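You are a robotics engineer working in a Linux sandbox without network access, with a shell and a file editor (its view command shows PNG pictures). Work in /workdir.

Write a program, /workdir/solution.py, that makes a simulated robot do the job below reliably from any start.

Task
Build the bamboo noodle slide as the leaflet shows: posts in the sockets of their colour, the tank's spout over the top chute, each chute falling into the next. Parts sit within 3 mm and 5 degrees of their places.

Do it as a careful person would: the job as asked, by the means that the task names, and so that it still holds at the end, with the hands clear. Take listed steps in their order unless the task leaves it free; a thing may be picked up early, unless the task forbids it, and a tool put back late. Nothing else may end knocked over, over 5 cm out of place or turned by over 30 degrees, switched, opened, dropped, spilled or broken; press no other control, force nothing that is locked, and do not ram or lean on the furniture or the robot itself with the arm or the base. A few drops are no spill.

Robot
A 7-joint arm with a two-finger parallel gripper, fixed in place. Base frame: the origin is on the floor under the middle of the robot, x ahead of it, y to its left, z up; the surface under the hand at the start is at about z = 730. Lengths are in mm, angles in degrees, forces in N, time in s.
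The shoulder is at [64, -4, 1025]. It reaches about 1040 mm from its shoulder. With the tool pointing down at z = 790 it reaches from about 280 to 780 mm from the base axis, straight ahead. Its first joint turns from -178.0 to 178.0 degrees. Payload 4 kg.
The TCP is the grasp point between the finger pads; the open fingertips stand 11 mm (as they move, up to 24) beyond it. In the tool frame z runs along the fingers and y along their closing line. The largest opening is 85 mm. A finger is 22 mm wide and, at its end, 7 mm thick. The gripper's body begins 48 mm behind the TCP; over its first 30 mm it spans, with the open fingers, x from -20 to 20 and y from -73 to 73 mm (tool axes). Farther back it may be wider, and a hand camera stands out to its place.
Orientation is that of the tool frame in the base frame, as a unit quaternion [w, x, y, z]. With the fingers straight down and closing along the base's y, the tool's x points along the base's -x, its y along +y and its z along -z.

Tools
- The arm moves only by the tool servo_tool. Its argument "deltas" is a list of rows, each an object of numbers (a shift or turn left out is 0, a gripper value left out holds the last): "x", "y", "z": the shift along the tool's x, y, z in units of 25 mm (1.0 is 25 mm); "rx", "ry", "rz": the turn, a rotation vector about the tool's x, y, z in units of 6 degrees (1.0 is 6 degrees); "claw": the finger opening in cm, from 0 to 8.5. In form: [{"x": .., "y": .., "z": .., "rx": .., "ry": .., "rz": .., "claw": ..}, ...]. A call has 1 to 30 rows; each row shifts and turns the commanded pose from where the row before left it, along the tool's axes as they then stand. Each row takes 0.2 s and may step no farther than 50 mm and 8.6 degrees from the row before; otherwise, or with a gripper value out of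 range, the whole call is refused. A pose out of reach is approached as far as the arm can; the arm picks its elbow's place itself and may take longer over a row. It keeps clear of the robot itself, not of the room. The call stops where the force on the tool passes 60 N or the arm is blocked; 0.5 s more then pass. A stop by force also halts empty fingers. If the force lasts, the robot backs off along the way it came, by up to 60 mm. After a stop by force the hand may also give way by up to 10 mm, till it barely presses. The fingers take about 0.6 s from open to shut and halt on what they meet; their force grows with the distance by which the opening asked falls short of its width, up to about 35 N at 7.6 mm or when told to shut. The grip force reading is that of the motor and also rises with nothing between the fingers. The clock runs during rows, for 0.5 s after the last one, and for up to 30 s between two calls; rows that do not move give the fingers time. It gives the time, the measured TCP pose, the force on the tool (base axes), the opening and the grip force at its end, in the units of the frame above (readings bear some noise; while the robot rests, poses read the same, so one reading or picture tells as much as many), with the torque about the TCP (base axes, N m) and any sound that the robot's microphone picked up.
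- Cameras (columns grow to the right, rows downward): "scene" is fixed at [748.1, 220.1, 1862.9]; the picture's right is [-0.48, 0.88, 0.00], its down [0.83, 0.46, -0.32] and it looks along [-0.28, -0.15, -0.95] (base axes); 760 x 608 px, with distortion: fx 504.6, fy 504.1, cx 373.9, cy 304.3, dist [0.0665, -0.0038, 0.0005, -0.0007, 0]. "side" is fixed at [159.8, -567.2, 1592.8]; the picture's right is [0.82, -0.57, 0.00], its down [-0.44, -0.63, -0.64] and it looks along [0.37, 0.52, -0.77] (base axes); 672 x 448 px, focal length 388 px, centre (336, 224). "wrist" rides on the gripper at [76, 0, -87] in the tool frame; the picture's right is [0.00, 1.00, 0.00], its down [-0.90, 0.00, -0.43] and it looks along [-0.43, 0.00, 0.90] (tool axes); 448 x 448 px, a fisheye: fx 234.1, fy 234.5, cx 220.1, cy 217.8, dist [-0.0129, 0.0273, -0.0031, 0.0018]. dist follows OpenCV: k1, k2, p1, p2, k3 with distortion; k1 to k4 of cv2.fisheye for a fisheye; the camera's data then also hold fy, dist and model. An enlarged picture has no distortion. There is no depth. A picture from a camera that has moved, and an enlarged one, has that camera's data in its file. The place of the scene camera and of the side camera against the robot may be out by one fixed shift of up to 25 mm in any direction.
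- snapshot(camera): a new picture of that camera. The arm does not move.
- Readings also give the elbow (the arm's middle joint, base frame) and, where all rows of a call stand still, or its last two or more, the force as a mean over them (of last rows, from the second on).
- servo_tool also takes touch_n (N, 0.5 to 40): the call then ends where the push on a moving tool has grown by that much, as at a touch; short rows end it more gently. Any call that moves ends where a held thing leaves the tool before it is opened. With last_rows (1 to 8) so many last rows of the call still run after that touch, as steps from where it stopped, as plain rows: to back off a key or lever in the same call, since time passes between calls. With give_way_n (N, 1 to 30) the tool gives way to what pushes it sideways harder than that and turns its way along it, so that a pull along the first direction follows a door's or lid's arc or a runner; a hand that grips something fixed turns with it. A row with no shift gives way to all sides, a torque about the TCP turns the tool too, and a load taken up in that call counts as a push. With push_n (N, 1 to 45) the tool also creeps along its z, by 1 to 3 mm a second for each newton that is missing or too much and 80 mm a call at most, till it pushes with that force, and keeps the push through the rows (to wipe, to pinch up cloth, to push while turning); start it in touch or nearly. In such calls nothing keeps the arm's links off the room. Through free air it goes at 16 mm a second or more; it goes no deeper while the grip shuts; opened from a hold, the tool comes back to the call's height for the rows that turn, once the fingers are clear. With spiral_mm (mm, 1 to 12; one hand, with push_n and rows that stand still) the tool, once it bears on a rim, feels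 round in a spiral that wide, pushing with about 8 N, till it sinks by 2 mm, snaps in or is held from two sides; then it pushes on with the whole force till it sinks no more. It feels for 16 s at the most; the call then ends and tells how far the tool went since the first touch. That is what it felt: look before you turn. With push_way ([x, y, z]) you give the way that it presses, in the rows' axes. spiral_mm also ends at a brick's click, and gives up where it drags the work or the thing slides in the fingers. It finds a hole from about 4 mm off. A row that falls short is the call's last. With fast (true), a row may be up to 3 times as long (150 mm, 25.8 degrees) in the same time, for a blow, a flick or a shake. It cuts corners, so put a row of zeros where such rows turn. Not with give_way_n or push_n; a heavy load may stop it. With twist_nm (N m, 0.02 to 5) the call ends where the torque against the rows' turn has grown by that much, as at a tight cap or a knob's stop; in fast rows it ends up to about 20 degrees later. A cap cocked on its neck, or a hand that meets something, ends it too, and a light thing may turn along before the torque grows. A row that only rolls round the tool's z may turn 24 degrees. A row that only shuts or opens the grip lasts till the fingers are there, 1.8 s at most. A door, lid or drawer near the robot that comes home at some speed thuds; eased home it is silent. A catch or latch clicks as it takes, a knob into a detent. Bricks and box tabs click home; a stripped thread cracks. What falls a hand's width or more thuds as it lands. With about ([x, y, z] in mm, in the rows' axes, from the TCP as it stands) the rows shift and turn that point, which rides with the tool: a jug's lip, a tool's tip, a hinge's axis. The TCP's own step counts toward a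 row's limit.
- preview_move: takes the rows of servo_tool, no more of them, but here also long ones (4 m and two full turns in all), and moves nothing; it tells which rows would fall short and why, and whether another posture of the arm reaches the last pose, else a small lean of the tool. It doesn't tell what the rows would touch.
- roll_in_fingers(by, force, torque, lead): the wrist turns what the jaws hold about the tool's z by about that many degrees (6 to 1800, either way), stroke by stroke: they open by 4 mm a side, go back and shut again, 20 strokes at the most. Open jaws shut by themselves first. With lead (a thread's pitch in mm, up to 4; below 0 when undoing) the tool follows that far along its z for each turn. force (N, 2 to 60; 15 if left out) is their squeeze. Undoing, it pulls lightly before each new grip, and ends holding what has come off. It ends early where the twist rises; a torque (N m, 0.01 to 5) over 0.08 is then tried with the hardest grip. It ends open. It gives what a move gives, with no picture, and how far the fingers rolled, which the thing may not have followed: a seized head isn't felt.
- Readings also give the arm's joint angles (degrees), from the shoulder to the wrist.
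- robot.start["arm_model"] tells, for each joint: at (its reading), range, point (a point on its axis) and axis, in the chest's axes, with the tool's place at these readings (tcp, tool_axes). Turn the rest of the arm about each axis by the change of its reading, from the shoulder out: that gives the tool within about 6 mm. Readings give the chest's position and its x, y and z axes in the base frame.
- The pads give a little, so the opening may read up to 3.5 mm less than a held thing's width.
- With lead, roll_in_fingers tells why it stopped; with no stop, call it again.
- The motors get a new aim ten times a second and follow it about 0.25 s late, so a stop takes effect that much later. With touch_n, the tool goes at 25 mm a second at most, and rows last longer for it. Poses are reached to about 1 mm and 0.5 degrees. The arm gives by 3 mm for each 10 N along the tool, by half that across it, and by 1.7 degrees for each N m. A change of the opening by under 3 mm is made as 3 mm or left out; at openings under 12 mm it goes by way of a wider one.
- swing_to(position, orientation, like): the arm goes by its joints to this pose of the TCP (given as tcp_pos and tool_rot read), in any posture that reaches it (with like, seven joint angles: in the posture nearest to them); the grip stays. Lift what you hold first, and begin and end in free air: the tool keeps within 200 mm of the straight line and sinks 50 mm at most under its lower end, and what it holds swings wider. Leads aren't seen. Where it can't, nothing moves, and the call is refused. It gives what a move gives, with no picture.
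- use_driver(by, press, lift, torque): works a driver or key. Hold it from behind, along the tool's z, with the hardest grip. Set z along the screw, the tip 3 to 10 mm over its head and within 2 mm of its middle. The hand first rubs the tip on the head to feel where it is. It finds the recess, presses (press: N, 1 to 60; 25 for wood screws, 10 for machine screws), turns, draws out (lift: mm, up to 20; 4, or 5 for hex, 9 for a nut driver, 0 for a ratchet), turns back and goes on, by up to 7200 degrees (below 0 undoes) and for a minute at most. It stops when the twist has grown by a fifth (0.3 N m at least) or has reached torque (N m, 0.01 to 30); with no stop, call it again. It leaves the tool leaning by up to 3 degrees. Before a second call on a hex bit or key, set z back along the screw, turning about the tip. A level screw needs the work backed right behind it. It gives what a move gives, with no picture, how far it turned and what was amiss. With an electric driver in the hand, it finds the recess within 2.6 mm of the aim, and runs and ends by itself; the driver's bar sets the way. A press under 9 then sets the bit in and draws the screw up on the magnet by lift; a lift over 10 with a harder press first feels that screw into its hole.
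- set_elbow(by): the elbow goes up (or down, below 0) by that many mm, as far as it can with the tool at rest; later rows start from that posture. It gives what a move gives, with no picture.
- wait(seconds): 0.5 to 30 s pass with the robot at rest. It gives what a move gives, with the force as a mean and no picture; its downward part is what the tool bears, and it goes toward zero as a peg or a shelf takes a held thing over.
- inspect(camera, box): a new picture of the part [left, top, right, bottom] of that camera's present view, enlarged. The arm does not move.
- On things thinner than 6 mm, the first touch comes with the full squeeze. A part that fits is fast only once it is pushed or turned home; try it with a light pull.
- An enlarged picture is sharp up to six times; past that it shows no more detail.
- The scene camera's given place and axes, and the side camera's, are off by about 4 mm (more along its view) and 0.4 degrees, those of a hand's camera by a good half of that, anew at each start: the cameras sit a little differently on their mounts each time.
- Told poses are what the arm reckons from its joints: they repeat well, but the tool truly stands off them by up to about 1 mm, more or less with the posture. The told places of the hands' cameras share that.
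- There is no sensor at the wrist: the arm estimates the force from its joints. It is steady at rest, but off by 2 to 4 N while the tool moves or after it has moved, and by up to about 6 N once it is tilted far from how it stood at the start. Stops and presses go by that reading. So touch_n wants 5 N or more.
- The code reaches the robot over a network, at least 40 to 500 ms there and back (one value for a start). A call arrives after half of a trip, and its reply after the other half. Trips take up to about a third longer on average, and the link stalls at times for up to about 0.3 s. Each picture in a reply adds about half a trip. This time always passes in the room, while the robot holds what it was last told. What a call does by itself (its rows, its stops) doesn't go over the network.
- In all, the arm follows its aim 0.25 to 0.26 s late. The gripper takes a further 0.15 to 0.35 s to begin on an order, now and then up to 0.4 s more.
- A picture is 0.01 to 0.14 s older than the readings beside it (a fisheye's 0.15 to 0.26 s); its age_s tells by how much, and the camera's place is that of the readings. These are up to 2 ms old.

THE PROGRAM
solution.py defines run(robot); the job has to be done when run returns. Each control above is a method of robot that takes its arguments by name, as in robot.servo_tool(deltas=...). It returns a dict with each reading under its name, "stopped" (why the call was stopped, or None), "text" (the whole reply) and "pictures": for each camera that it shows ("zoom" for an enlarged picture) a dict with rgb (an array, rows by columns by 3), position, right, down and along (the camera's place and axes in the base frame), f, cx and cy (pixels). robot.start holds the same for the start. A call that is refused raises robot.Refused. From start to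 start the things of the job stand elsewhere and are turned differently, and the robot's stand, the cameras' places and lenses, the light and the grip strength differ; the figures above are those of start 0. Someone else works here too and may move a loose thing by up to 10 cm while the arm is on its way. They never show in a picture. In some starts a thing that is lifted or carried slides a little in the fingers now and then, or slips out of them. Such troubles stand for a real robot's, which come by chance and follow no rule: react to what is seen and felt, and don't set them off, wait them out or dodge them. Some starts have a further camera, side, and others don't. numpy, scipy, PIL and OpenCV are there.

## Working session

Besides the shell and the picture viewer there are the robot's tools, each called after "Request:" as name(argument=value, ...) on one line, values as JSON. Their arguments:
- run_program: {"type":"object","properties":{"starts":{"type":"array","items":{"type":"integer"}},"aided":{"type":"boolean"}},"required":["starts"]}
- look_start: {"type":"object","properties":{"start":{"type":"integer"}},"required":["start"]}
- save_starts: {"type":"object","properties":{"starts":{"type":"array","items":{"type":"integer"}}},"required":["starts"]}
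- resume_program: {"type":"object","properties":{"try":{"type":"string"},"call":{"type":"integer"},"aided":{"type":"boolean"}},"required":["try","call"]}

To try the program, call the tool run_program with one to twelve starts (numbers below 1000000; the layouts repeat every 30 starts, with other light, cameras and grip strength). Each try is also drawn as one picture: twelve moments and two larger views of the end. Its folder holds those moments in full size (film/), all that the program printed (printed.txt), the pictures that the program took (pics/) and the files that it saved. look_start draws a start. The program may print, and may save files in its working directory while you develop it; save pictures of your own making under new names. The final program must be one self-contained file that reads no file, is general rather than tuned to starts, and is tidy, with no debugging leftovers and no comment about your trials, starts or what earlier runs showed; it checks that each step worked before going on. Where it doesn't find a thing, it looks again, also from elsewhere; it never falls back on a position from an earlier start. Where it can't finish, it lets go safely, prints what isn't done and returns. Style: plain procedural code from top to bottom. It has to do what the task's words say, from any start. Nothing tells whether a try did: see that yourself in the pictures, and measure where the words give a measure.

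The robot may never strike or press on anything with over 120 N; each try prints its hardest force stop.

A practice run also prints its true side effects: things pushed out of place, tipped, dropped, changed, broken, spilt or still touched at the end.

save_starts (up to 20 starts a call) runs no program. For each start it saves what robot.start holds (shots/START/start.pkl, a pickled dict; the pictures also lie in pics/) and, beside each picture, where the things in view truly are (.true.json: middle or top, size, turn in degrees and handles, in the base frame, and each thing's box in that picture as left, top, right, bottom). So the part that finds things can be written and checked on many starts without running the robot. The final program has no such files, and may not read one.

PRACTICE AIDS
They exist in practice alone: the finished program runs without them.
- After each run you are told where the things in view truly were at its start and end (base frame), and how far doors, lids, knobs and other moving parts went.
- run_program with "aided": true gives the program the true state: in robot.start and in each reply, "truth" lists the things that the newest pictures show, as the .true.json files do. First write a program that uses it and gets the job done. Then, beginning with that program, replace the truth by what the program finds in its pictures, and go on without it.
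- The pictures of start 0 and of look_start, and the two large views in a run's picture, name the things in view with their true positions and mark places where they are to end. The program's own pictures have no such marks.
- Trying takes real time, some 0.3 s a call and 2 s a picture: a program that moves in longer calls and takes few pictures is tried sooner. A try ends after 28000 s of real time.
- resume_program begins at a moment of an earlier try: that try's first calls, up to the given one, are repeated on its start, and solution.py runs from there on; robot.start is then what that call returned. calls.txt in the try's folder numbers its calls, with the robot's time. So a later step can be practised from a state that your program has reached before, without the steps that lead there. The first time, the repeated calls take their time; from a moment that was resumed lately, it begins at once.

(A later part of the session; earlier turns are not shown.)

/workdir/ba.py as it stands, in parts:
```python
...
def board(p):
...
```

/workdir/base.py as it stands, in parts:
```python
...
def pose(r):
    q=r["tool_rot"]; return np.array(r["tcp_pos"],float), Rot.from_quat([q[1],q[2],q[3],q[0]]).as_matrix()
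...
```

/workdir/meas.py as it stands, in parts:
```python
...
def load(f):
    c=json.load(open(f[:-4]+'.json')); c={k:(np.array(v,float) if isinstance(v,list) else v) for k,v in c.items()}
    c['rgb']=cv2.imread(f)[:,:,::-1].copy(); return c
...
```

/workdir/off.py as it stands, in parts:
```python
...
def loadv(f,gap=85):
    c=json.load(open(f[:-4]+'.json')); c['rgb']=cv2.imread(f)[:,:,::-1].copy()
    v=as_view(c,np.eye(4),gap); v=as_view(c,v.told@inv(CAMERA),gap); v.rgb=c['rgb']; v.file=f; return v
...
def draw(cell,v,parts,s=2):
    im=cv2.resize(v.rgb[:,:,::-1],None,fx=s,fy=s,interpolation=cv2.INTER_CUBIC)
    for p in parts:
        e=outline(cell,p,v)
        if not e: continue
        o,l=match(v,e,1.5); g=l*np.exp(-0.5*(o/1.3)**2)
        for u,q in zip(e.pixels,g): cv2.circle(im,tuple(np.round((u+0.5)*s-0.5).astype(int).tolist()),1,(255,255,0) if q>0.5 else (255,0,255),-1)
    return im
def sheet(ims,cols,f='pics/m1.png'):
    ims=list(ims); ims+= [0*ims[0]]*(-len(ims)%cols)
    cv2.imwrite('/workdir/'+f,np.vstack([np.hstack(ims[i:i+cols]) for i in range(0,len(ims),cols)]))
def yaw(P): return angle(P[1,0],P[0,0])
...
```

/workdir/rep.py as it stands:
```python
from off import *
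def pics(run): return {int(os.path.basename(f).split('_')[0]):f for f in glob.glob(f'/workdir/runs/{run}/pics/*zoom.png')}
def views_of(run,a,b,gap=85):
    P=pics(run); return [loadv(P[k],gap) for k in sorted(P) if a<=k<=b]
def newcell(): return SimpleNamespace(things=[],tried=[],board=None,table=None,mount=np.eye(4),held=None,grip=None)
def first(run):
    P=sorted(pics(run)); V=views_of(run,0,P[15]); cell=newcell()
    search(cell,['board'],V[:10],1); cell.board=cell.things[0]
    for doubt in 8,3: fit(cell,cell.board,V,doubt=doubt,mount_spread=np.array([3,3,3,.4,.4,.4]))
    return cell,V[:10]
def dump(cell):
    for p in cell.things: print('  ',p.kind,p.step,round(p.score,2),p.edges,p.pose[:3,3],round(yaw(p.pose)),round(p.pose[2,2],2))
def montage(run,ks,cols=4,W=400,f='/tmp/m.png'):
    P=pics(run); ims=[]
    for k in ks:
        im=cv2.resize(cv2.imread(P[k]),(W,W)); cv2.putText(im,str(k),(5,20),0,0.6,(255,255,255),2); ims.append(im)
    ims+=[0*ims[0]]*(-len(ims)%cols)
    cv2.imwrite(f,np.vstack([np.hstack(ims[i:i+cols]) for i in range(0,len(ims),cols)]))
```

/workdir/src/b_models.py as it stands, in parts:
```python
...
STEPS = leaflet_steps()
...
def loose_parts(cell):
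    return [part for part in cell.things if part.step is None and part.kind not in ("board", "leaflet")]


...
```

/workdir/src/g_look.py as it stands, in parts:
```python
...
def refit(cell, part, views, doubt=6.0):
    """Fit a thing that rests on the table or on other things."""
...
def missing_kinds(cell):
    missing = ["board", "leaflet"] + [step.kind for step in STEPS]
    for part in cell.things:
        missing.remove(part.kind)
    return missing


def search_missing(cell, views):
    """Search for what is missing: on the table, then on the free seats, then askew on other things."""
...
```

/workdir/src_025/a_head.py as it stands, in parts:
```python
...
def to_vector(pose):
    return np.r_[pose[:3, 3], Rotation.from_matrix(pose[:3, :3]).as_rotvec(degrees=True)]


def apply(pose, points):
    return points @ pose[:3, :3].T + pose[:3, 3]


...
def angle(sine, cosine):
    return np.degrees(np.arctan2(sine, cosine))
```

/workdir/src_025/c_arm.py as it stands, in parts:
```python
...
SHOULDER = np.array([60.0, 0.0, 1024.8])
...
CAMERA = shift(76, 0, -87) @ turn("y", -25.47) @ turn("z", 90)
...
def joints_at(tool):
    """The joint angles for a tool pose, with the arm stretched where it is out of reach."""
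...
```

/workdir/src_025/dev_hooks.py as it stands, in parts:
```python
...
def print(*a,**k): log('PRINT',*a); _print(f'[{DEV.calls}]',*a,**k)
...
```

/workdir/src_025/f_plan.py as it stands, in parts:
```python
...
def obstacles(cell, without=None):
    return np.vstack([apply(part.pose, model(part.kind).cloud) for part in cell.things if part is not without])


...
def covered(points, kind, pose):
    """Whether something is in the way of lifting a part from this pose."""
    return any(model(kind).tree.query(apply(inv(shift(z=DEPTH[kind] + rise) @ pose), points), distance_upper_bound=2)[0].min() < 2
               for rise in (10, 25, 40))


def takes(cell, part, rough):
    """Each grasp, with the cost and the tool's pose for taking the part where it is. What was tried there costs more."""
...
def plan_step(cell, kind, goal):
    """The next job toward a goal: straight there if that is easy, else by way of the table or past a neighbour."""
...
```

View /tmp/m.png

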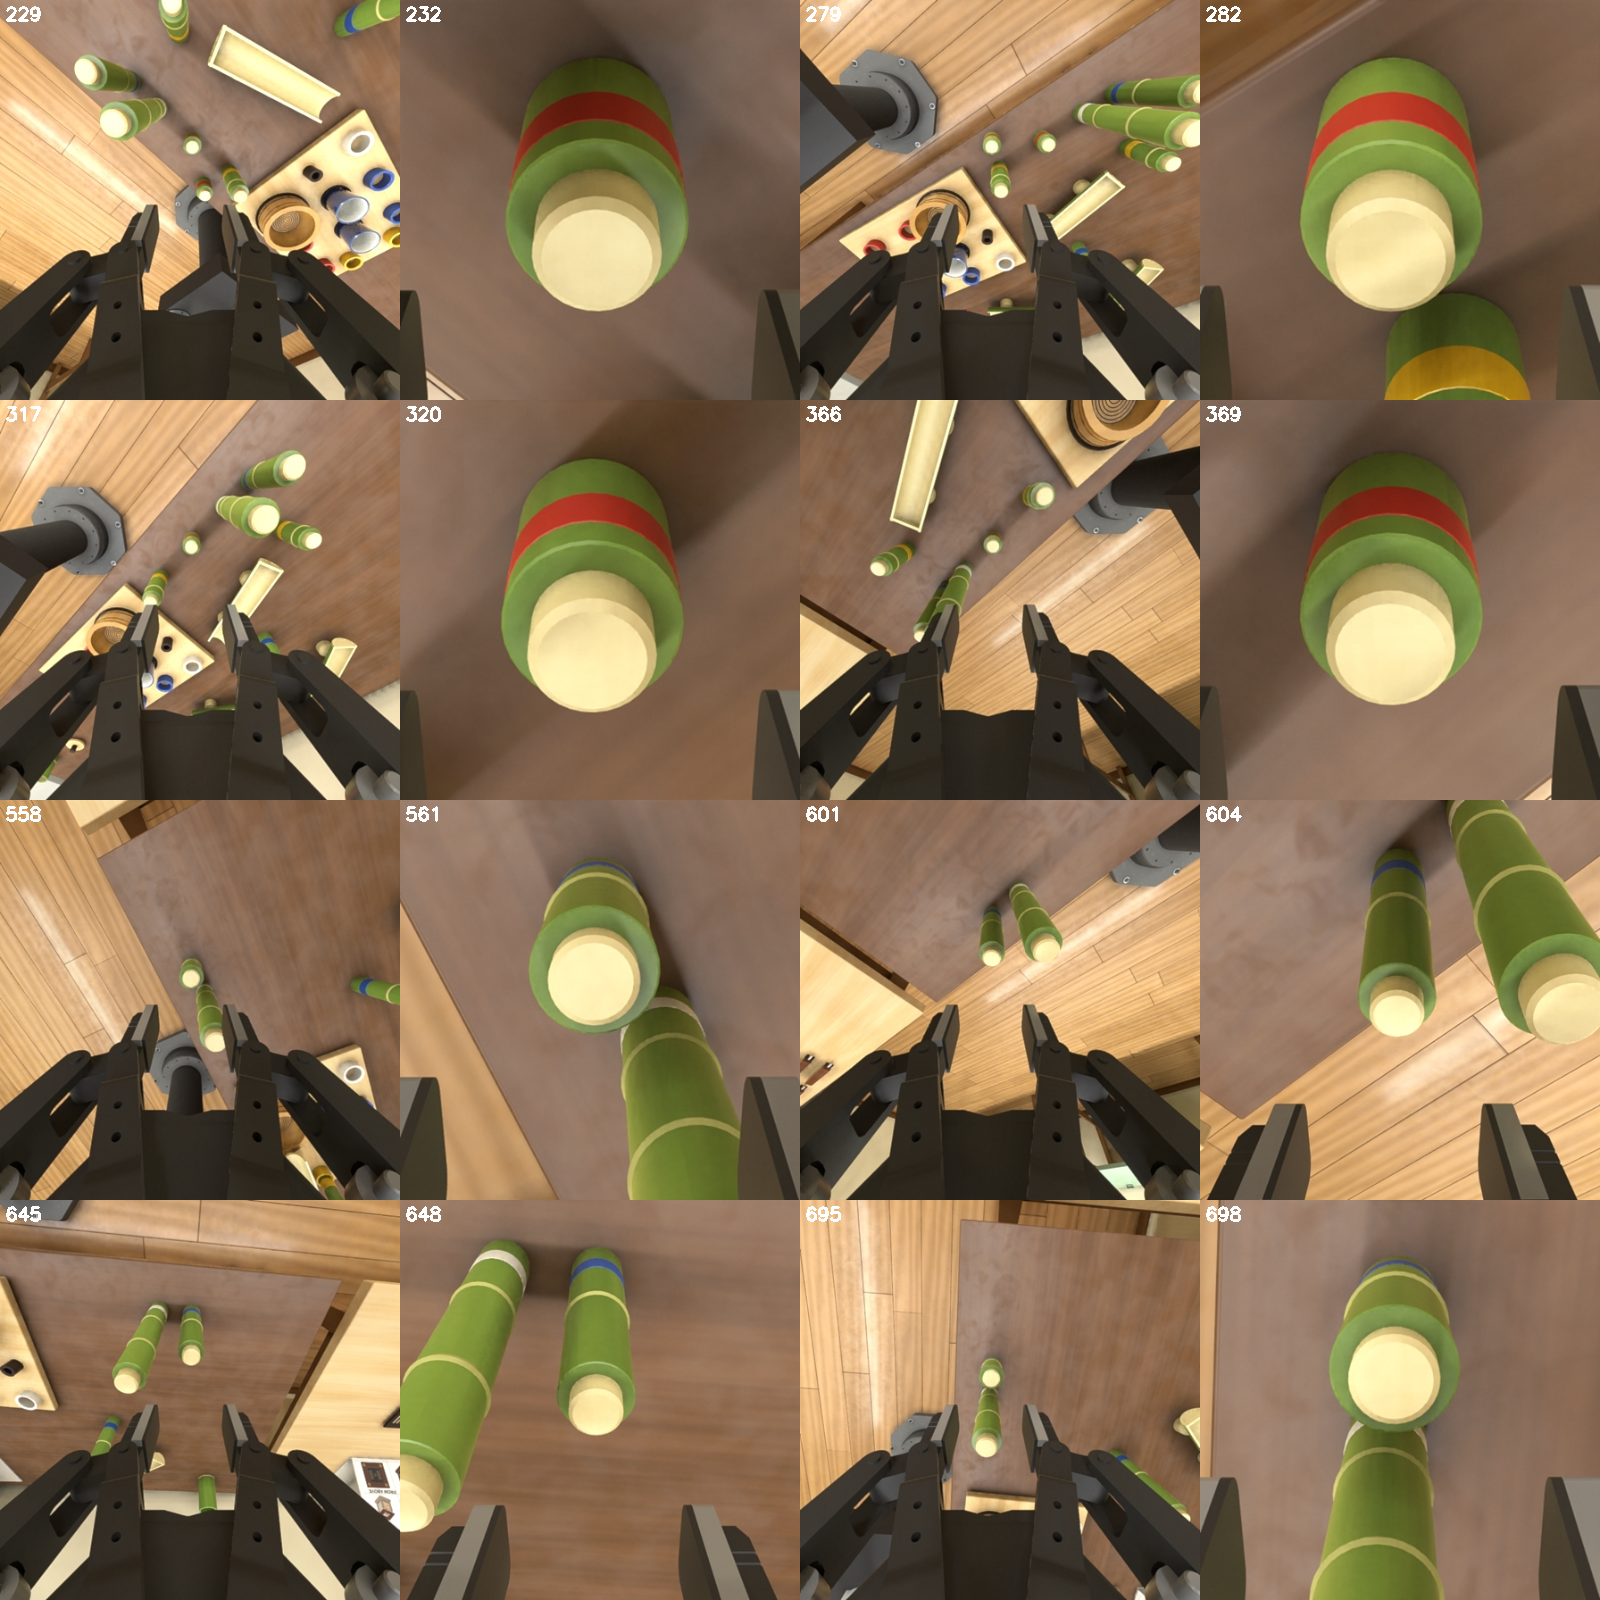

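```bash
cd /workdir; ls runs/025_start27/pics/*.png | sed 's/.*\///;s/_zoom.png//' | sort -n | tail -90 | tr '\n' ' '; sed -n 770,815p runs/025_start27/calls.txt | tr '\n' ';'; python - <<'P'
from rep import *
P=pics('025_start27')
for k in sorted(P):
    if k>780:
        v=loadv(P[k]); T=v.told@inv(CAMERA); print(k,T[:3,3],round(v.f),joints_at(T).round())
P
```

```text
625 628 633 636 643 650 652 655 664 669 672 679 684 686 689 691 700 705 708 715 720 722 725 734 739 742 749 753 755 758 760 770 774 777 784 787 789 792 794 804 809 812 826 829 832 835 838 841 844 847 851 854 858 861 868 871 873 876 878 887 893 896 899 903 906 909 912 915 918 921 925 928 931 934 937 940 943 946 949 952 958 961 964 967 970 973 976 979 982 985 770 1386.9 s swing_to;771 1388.1 s wait;772 1388.2 s inspect;773 1390.5 s swing_to;774 1391.6 s wait;775 1391.8 s inspect;776 1394.0 s swing_to;777 1395.2 s wait;778 1395.4 s inspect;779 1397.8 s swing_to;780 1398.9 s wait;781 1399.1 s inspect;782 1401.3 s swing_to;783 1402.5 s wait;784 1402.7 s inspect;785 1405.7 s swing_to;786 1406.8 s wait;787 1407.0 s inspect;788 1409.7 s swing_to;789 1410.9 s wait;790 1411.0 s inspect;791 1413.0 s swing_to;792 1414.1 s wait;793 1414.3 s inspect;794 1416.2 s swing_to;795 1417.4 s wait;796 1417.5 s inspect;797 1420.2 s swing_to;798 1421.4 s wait;799 1421.6 s inspect;800 1432.1 s servo_tool;801 1434.6 s swing_to;802 1435.8 s wait;803 1436.0 s inspect;804 1437.2 s servo_tool;805 1438.3 s wait;806 1438.5 s inspect;807 1440.1 s servo_tool;808 1441.2 s wait;809 1443.4 s servo_tool;810 1444.9 s servo_tool;811 1446.4 s servo_tool;812 1447.5 s wait;813 1447.7 s inspect;814 1450.3 s swing_to;815 1451.5 s wait;784 [ 460.87 -380.39  809.79] 441 [-40.  53.  68.   7.  69.  29.]
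787 [ 715.67 -211.04 1042.89] 449 [-15.  51.  29.   6.  91. 147.]
789 [ 715.67 -211.04 1042.89] 219 [-15.  51.  29.   6.  91. 147.]
792 [ 715.63 -210.95 1042.  ] 448 [-15.  51.  29.   6.  90. 147.]
794 [ 715.63 -210.94 1041.99] 418 [-15.  51.  29.   6.  90. 147.]
804 [ 720.48 -129.92 1051.77] 701 [ -8.  49.  32.   8.  91. 139.]
809 [ 624.73 -414.15 1038.6 ] 219 [-37.  51.  29.  -1.  88.   7.]
812 [ 624.94 -412.72  828.95] 1043 [-37.  56.  58.  -2.  54.   7.]
826 [ 260.37 -345.01 1138.85] 385 [-60.  -6. 101.   0.  60.  -0.]
829 [ 398.81 -210.67 1138.59] 385 [-32.  -6. 101.  -0.  60.  -0.]
832 [ 459.42  -13.61 1138.65] 385 [ -2.  -6. 101.  -0.  60.   0.]
835 [ 405.97  200.23 1138.56] 385 [ 30.  -6. 101.  -0.  60.   0.]
838 [ 247.69  352.38 1138.56] 383 [ 62.  -7. 101.  -0.  60.  -0.]
841 [ 501.18  489.6  1138.48] 385 [48. 30. 54. -0. 70.  0.]
844 [ 657.28  279.47 1137.73] 383 [25. 31. 54. -0. 70. -0.]
847 [ 717.67   35.61 1137.5 ] 385 [ 3. 30. 55. -0. 70. -0.]
851 [ 682.76 -213.27 1137.79] 384 [-19.  30.  54.  -1.  70.   0.]
854 [ 557.32 -431.9  1138.07] 382 [-41.  31.  54.  -0.  71.   0.]
858 [ 630.73 -406.2   828.9 ] 219 [-33.  57.  56.   6.  57. -29.]
861 [ 630.73 -406.2   828.9 ] 1044 [-33.  57.  56.   6.  57. -29.]
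868 [ 638.58 -417.78  804.75] 783 [-34.  61.  52.   6.  57. -28.]
871 [ 663.54 -181.24 1085.3 ] 790 [-16.  38.  47.   1.  84.  -3.]
873 [ 663.62 -181.24 1085.31] 219 [-16.  38.  47.   1.  84.  -3.]
876 [ 663.53 -181.3  1086.17] 792 [-17.  37.  47.  -0.  84.  -2.]
878 [ 663.54 -181.3  1086.27] 717 [-17.  37.  47.  -0.  84.  -2.]
887 [ 714.28 -135.65 1099.09] 1042 [-11.  47.  27.   1.  95.  -8.]
893 [ 259.99 -344.6  1138.52] 384 [-60.  -6. 101.  -0.  61.   0.]
896 [ 398.13 -210.54 1138.09] 385 [-32.  -7. 101.  -0.  60.   0.]
899 [ 459.16  -13.38 1138.22] 385 [ -2.  -6. 101.   0.  60.  -0.]
903 [ 406.36  199.73 1138.33] 382 [ 30.  -6. 101.  -0.  60.  -0.]
906 [ 247.5   352.21 1138.31] 383 [ 62.  -7. 101.  -0.  60.  -0.]
909 [ 501.35  489.94 1138.28] 385 [48. 30. 54. -0. 70.  0.]
912 [ 657.37  278.86 1137.77] 385 [25. 30. 54. -0. 70. -0.]
915 [ 718.51   34.94 1138.26] 383 [ 3. 31. 54. -0. 70.  0.]
918 [ 683.33 -213.34 1138.03] 385 [-19.  30.  54.  -0.  70.  -0.]
921 [ 558.18 -430.63 1138.7 ] 385 [-41.  31.  54.  -0.  71.   0.]
925 [ 259.75 -345.19 1137.97] 385 [-60.  -6. 101.  -0.  60.  -0.]
928 [ 398.62 -210.71 1138.28] 385 [-32.  -6. 101.  -0.  60.   0.]
931 [ 459.13  -13.37 1138.33] 385 [ -2.  -6. 101.   0.  60.  -0.]
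934 [ 405.69  199.68 1138.61] 384 [ 30.  -6. 101.  -0.  60.   0.]
937 [ 247.82  352.26 1138.59] 385 [ 62.  -7. 101.  -0.  60.   0.]
940 [ 500.82  489.53 1138.15] 385 [48. 30. 54. -0. 70.  0.]
943 [ 657.95  278.75 1137.98] 385 [25. 31. 54. -0. 70.  0.]
946 [ 718.46   34.57 1137.98] 384 [ 3. 31. 54. -0. 70. -0.]
949 [ 683.64 -213.12 1138.46] 385 [-19.  31.  54.  -1.  70.   0.]
952 [ 558.22 -431.03 1137.79] 385 [-41.  31.  54.  -0.  70.   0.]
958 [ 259.97 -344.55 1137.92] 385 [-60.  -6. 101.  -0.  60.   0.]
961 [ 398.79 -211.01 1138.22] 385 [-32.  -6. 101.  -0.  60.  -0.]
964 [ 459.19  -13.44 1138.11] 385 [ -2.  -6. 101.   0.  60.  -1.]
967 [ 405.87  199.72 1138.24] 384 [ 30.  -6. 101.  -1.  60.   0.]
970 [ 247.73  352.17 1138.2 ] 385 [ 62.  -7. 101.  -0.  60.   1.]
973 [ 501.08  489.2  1137.86] 385 [48. 30. 55. -0. 69.  0.]
976 [ 657.93  278.85 1138.08] 385 [25. 31. 54. -0. 70.  0.]
979 [ 718.32   34.4  1138.29] 384 [ 3. 31. 54. -0. 70.  0.]
982 [ 683.4  -214.06 1137.98] 382 [-19.  30.  54.  -0.  70.   0.]
985 [ 557.65 -431.41 1137.79] 384 [-41.  31.  54.  -0.  70.  -0.]
```

```bash
cd /workdir; sed -n 812,856p runs/025_start27/calls.txt | tr '\n' ';'; python - <<'P'
from rep import *
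montage('025_start27',[30,851,876,878,887,918,915,982],cols=4,W=448)
P
```

```text
812 1447.5 s wait;813 1447.7 s inspect;814 1450.3 s swing_to;815 1451.5 s wait;816 1451.7 s inspect;817 1453.1 s wait;818 1453.3 s inspect;819 1454.5 s servo_tool;820 1455.6 s wait;821 1455.8 s inspect;822 1457.2 s wait;823 1457.4 s inspect;824 1460.1 s servo_tool;825 1461.7 s servo_tool;826 1462.9 s wait;827 1465.8 s servo_tool;828 1466.9 s wait;829 1468.2 s servo_tool;830 1470.1 s servo_tool;831 1471.2 s wait;832 1471.4 s inspect;833 1474.0 s servo_tool;834 1475.8 s servo_tool;835 1478.5 s swing_to;836 1481.2 s swing_to;837 1482.4 s wait;838 1482.6 s inspect;839 1484.8 s swing_to;840 1486.0 s wait;841 1486.1 s inspect;842 1488.4 s swing_to;843 1489.5 s wait;844 1489.7 s inspect;845 1492.1 s swing_to;846 1493.2 s wait;847 1493.4 s inspect;848 1495.7 s swing_to;849 1496.8 s wait;850 1497.0 s inspect;851 1500.0 s swing_to;852 1501.2 s wait;853 1501.3 s inspect;854 1503.5 s swing_to;855 1504.6 s wait;856 1504.8 s inspect;Traceback (most recent call last):
  File "<stdin>", line 2, in <module>
  File "/workdir/rep.py", line 16, in montage
    im=cv2.resize(cv2.imread(P[k]),(W,W)); cv2.putText(im,str(k),(5,20),0,0.6,(255,255,255),2); ims.append(im)
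                             ~^^^
KeyError: 30
```

View /tmp/m.png

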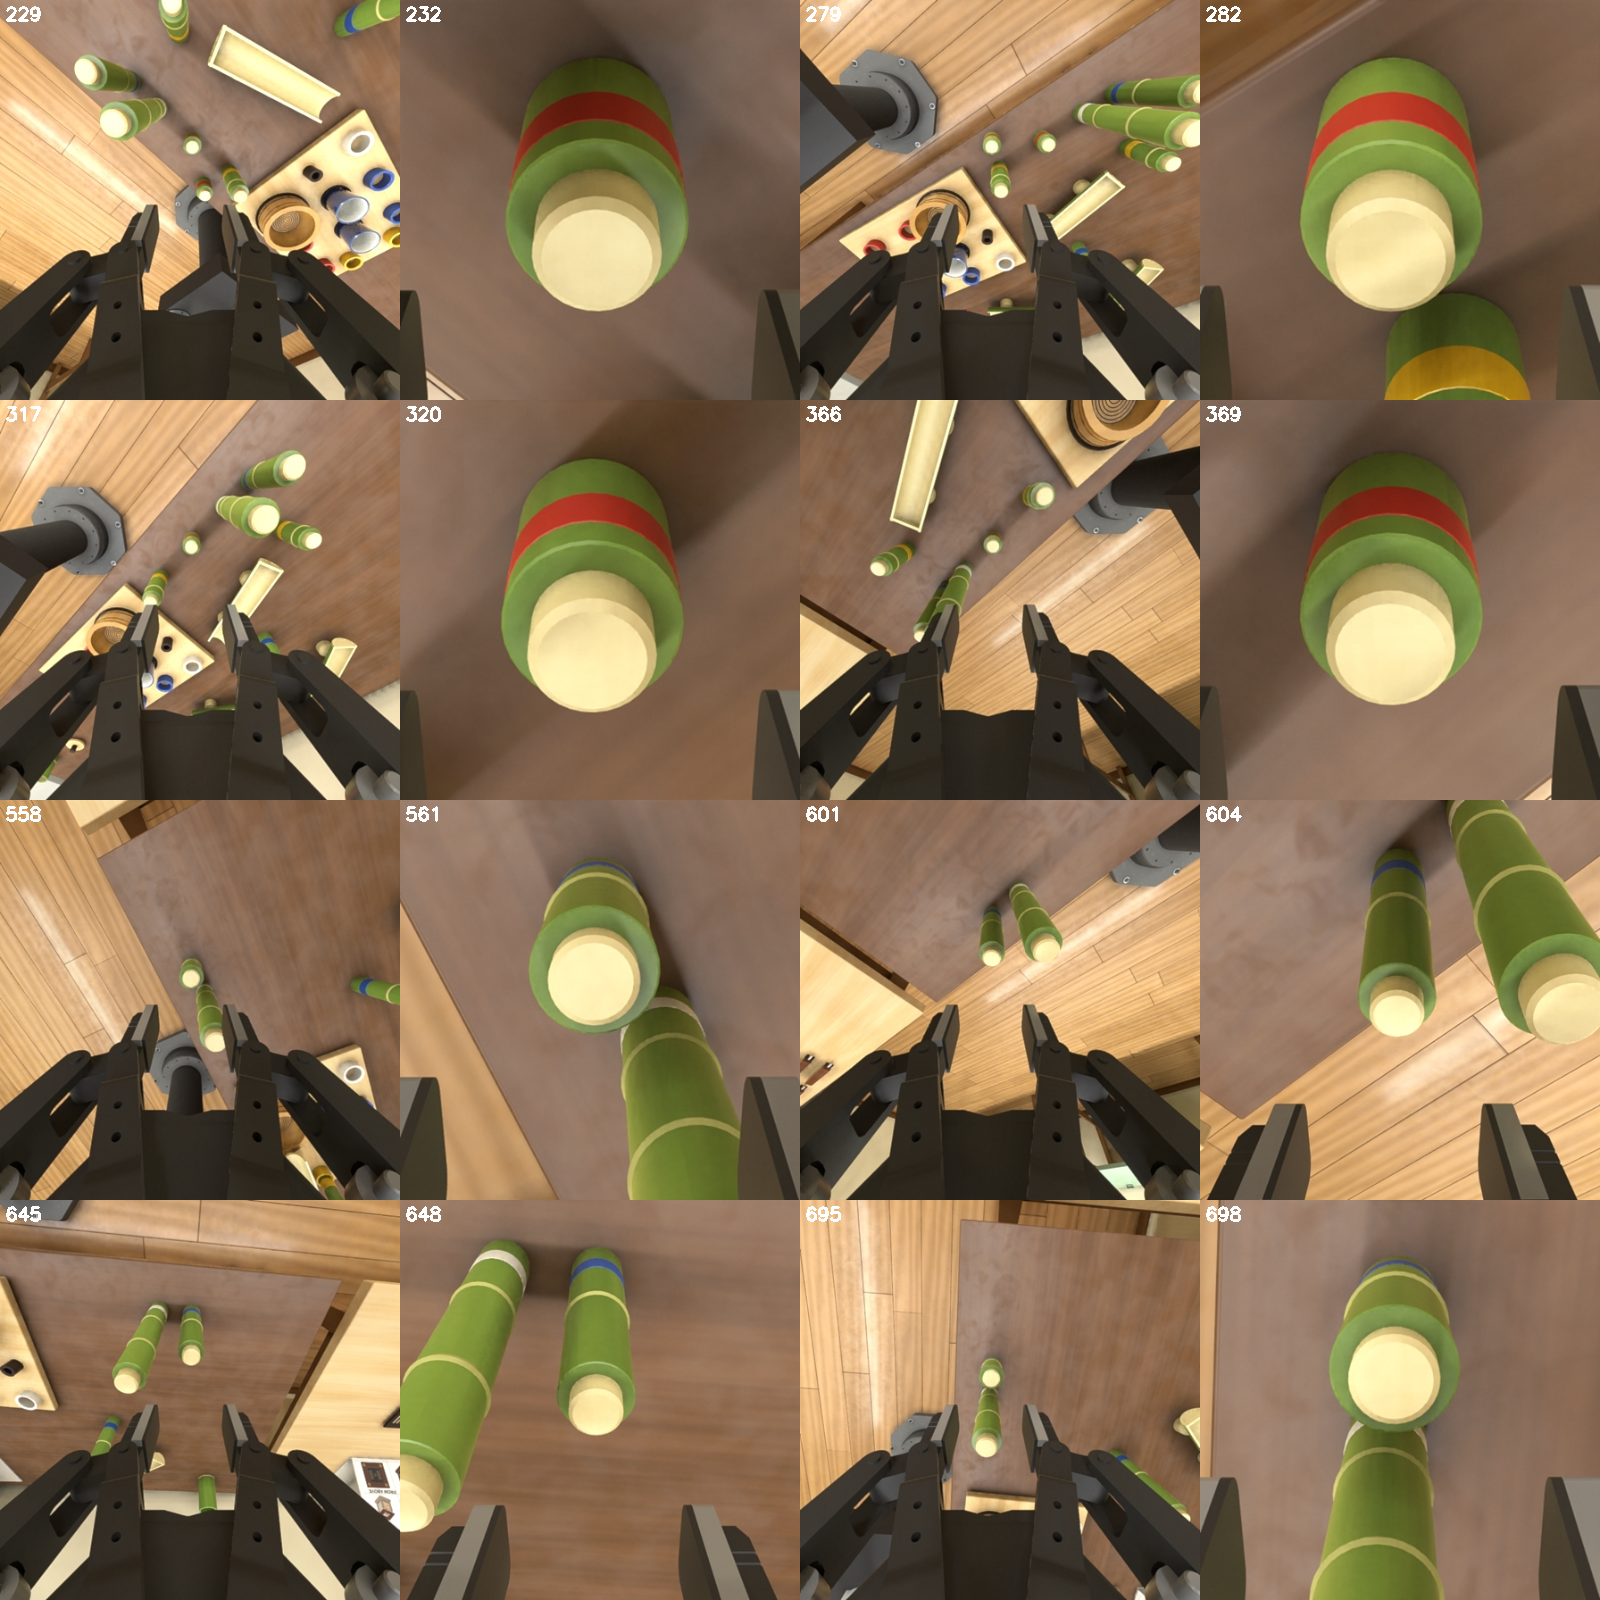

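```bash
cd /workdir; cat > /tmp/t2.py <<'P'
import sys; sys.path.insert(0,'/workdir')
from rep import *
cell,V=first('025_start27'); print(to_vector(cell.mount)); search_missing(cell,V); dump(cell)
cell.table = ConvexHull(obstacles(cell)[:, :2]).equations
for n,s in enumerate(STEPS[:-1]):
    p=next(p for p in loose_parts(cell) if p.kind==s.kind); p.pose=cell.board.pose@s.pose; p.step=n
V2=views_of('025_start27',893,921)
flag=loose_parts(cell)[0]; print(refit(cell,flag,V2),flag.pose)
pickle.dump(cell,open('/tmp/c27.pkl','wb'))
goal=cell.board.pose@STEPS[-1].pose
t=time.time(); print(plan_step(cell,'flag',goal).cost,time.time()-t)
print('covered',covered(obstacles(cell,flag),'flag',flag.pose),covered(obstacles(cell,flag),'flag',goal))
for g,c,T in takes(cell,flag,True): print(g.rough,round(g.cost,1),c)
sheet([draw(cell,v,cell.things,1.5) for v in V2[7:10]],3)
P
python /tmp/t2.py
```

```text
[ 0.35 -1.89  2.61  0.13  0.11  0.12]
   board None 0.74 15780 [611.15 -33.29 730.  ] 176 1.0
   chute None 0.87 869 [700.02 269.57 730.  ] -95 1.0
   chute None 0.86 913 [580.76 299.56 730.  ] -87 1.0
   chute None 0.9 634 [873.71 199.   730.  ] 119 1.0
   lid None 0.82 400 [ 638.91 -423.3   730.  ] 0 1.0
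   sieve None 0.82 664 [ 621.59 -250.71  730.  ] 1 1.0
   tub None 0.78 1030 [ 456.1  -250.88  730.  ] 1 1.0
   flag None 0.84 367 [ 788.82 -362.06  736.6 ] -178 -0.0
   red None 0.71 597 [562.46 149.6  730.  ] 1 1.0
   tank None 0.7 532 [ 458.66 -379.89  730.  ] 37 1.0
   red None 0.66 521 [469.69 150.28 730.  ] -1 1.0
   blue None 0.71 510 [597.64 457.15 730.  ] 1 1.0
   yellow None 0.68 490 [408.42 463.27 730.  ] 0 1.0
   yellow None 0.64 659 [437.56 362.44 730.  ] 1 1.0
   white None 0.68 570 [470.26 296.62 730.  ] -3 1.0
   leaflet None 0.85 306 [ 836.61 -371.69  730.  ] 0 1.0
   blue None 0.66 574 [509.21 358.65 730.  ] -7 1.0
   cup None 0.54 378 [ 431.3  -472.59  730.  ] -3 1.0
   cup None 0.51 128 [ 619.72 -551.75  730.  ] 1 1.0
0.8498209971944596 [[  -0.99   -0.14   -0.04  788.75]
 [  -0.04   -0.01    1.   -362.31]
 [  -0.14    0.99   -0.    736.6 ]
 [   0.      0.      0.      1.  ]]
inf 0.1288449764251709
covered False False
False -0.4 inf
False -0.4 inf
False -0.4 inf
False -0.4 inf
False -0.4 inf
False -0.4 inf
False -0.4 inf
False -0.4 inf
False -0.4 inf
False -0.4 inf
False -0.4 inf
False -0.4 inf
False -0.4 inf
False -0.4 inf
False -0.4 inf
False -0.4 inf
True 0.4 inf
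True 0.4 inf
True 0.4 inf
True 0.4 inf
True 0.4 inf
True 0.4 inf
True 0.4 inf
True 0.4 inf
True 1.6 inf
True 1.6 inf
True 1.6 inf
True 1.6 inf
True 1.6 inf
True 1.6 inf
True 2.4 inf
True 2.4 inf
True 2.4 inf
True 2.4 inf
True 2.4 inf
True 2.4 inf
True 13.0 inf
True 13.0 inf
True 13.7 inf
True 13.7 inf
```

View /workdir/pics/m1.png

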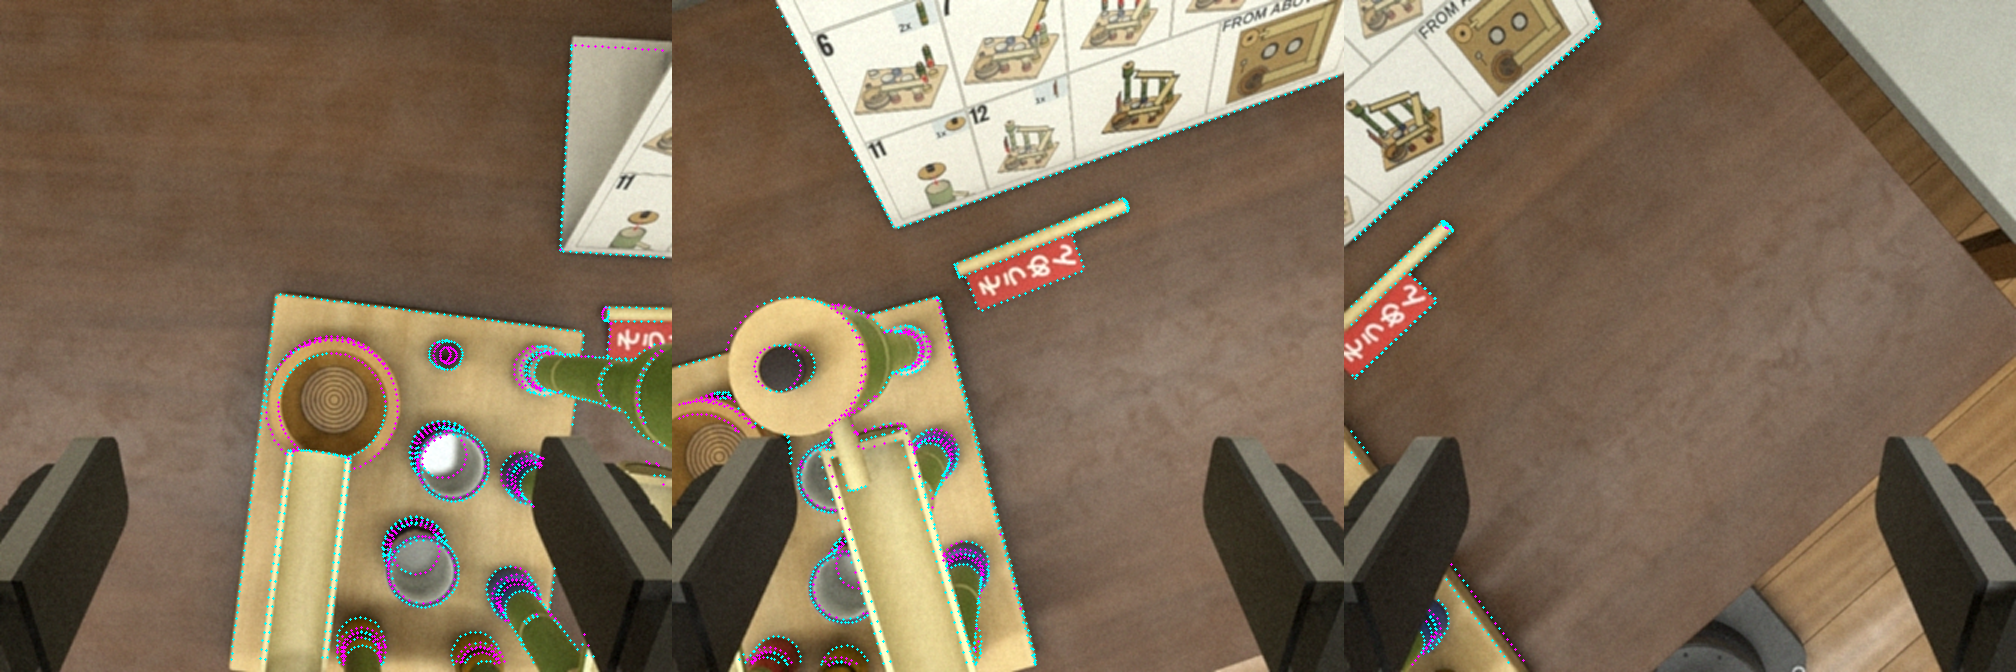

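```bash
cd /workdir; ls t_*.py; cat > /tmp/t3.py <<'P'
import sys,re; sys.path.insert(0,'/workdir')
from rep import *
W={}
for d in sorted(glob.glob('runs/0[12]*_start*')):
    s=int(d.split('start')[1])%30
    st=sorted(glob.glob(d+'/state_*.pkl'),key=lambda f:int(re.findall(r'\d+',f)[-1]))
    if not st: continue
    x=pickle.load(open(st[0],'rb'))
    if len(x['things'])==19 and all(n is None for k,P,n in x['things']): W[s]=[(k,P) for k,P,n in x['things']]
for s in range(20,30):
    cell,V=first(f'025_start{s}'); search_missing(cell,V); W[s]=[(p.kind,p.pose) for p in cell.things]
    print(s,missing_kinds(cell),[(p.kind,round(float(p.score),2),p.edges) for p in cell.things if p.score<0.56],flush=True)
W[21]=[({'blue':'white','white':'blue'}[k] if k in('blue','white') and P[0,3]<400 else k,P) for k,P in W[21]]
pickle.dump(W,open('layouts.pkl','wb'))
for s in sorted(W):
    D=dict(W[s]); F=D['flag']; m=apply(F,np.array([0,0,80.]))
    print(s,'board',D['board'][:2,3].round(),round(yaw(D['board'])),'leaflet',D['leaflet'][:2,3].round(),'flag',m[:2].round(),'dir',round(angle(F[1,2],F[0,2])),'r',round(norm(m[:2]-SHOULDER[:2])))
P
python /tmp/t3.py
```

```text
t_cal.py
t_carry.py
t_close.py
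t_crop.py
t_f2.py
t_fallen.py
t_far.py
t_fit.py
t_flag.py
t_held.py
t_kin.py
t_leaf.py
t_leaf2.py
t_mask.py
t_mis.py
t_mos.py
t_n.py
t_plan.py
t_prof.py
t_rec.py
t_route.py
t_scores.py
t_search.py
t_seat.py
t_sup.py
t_sv.py
t_twist.py
t_w.py
20 [] [('cup', 0.55, 380), ('cup', 0.54, 337)]
21 [] [('blue', 0.44, 208), ('white', 0.53, 161)]
22 [] [('cup', 0.54, 294)]
23 [] [('cup', 0.51, 199)]
24 [] [('cup', 0.52, 425), ('cup', 0.52, 375)]
25 [] []
26 [] []
27 [] [('cup', 0.54, 378), ('cup', 0.51, 128)]
28 [] [('cup', 0.54, 253)]
29 [] []
0 board [432.  54.] -92 leaflet [ 705. -268.] flag [ 651. -164.] dir 102 r 613
1 board [468. 181.] -90 leaflet [ 754. -117.] flag [648. -88.] dir 84 r 595
2 board [468. 131.] -90 leaflet [724. -86.] flag [ 632. -150.] dir 87 r 591
3 board [468. 181.] -90 leaflet [708. -95.] flag [636. -83.] dir 87 r 582
4 board [496.  92.] -92 leaflet [ 725. -187.] flag [ 660. -181.] dir 88 r 627
5 board [558. 107.] -89 leaflet [ 824. -186.] flag [ 735. -157.] dir 104 r 693
6 board [485. -45.] -86 leaflet [ 723. -346.] flag [ 638. -328.] dir 86 r 664
7 board [526.  25.] 176 leaflet [ 736. -242.] flag [ 683. -232.] dir 83 r 665
8 board [552.  79.] -91 leaflet [ 804. -249.] flag [ 751. -194.] dir 89 r 717
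9 board [519. 180.] -90 leaflet [ 740. -219.] flag [690. -86.] dir 91 r 636
10 board [468.  80.] -90 leaflet [ 711. -141.] flag [ 638. -189.] dir 88 r 608
11 board [595.  33.] 88 leaflet [ 819. -201.] flag [ 682. -243.] dir 80 r 668
12 board [512.  89.] -89 leaflet [ 803. -122.] flag [720. -98.] dir 103 r 667
13 board [468.  30.] -90 leaflet [ 775. -165.] flag [ 691. -259.] dir 79 r 682
14 board [467. 129.] -90 leaflet [ 721. -149.] flag [ 613. -208.] dir 88 r 590
15 board [515. -14.] -85 leaflet [ 787. -238.] flag [ 745. -255.] dir 90 r 731
16 board [522.  94.] -88 leaflet [ 763. -203.] flag [ 684. -199.] dir 86 r 655
17 board [525. -18.] -91 leaflet [ 771. -360.] flag [ 706. -288.] dir 88 r 707
18 board [482. 179.] -92 leaflet [ 757. -128.] flag [724.  19.] dir 87 r 665
19 board [548. 100.] -93 leaflet [ 775. -197.] flag [ 705. -195.] dir 103 r 674
20 board [474. -16.] -89 leaflet [ 670. -279.] flag [ 642. -280.] dir 91 r 646
21 board [432. 173.] -92 leaflet [ 763. -131.] flag [663.  11.] dir 63 r 604
22 board [529. -40.] 178 leaflet [ 730. -283.] flag [ 678. -320.] dir 73 r 696
23 board [499. -55.] -1 leaflet [ 747. -234.] flag [ 644. -326.] dir 81 r 669
24 board [557. 138.] -92 leaflet [ 794. -117.] flag [ 683. -163.] dir 100 r 644
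25 board [539.  88.] -91 leaflet [ 782. -165.] flag [ 711. -219.] dir 78 r 687
26 board [567.  29.] -90 leaflet [ 809. -220.] flag [ 755. -252.] dir 85 r 739
27 board [611. -33.] 176 leaflet [ 837. -372.] flag [ 786. -282.] dir 92 r 778
28 board [519.  30.] -90 leaflet [ 777. -257.] flag [ 715. -121.] dir 89 r 666
29 board [465.  93.] -88 leaflet [ 747. -145.] flag [ 688. -176.] dir 97 r 652
```

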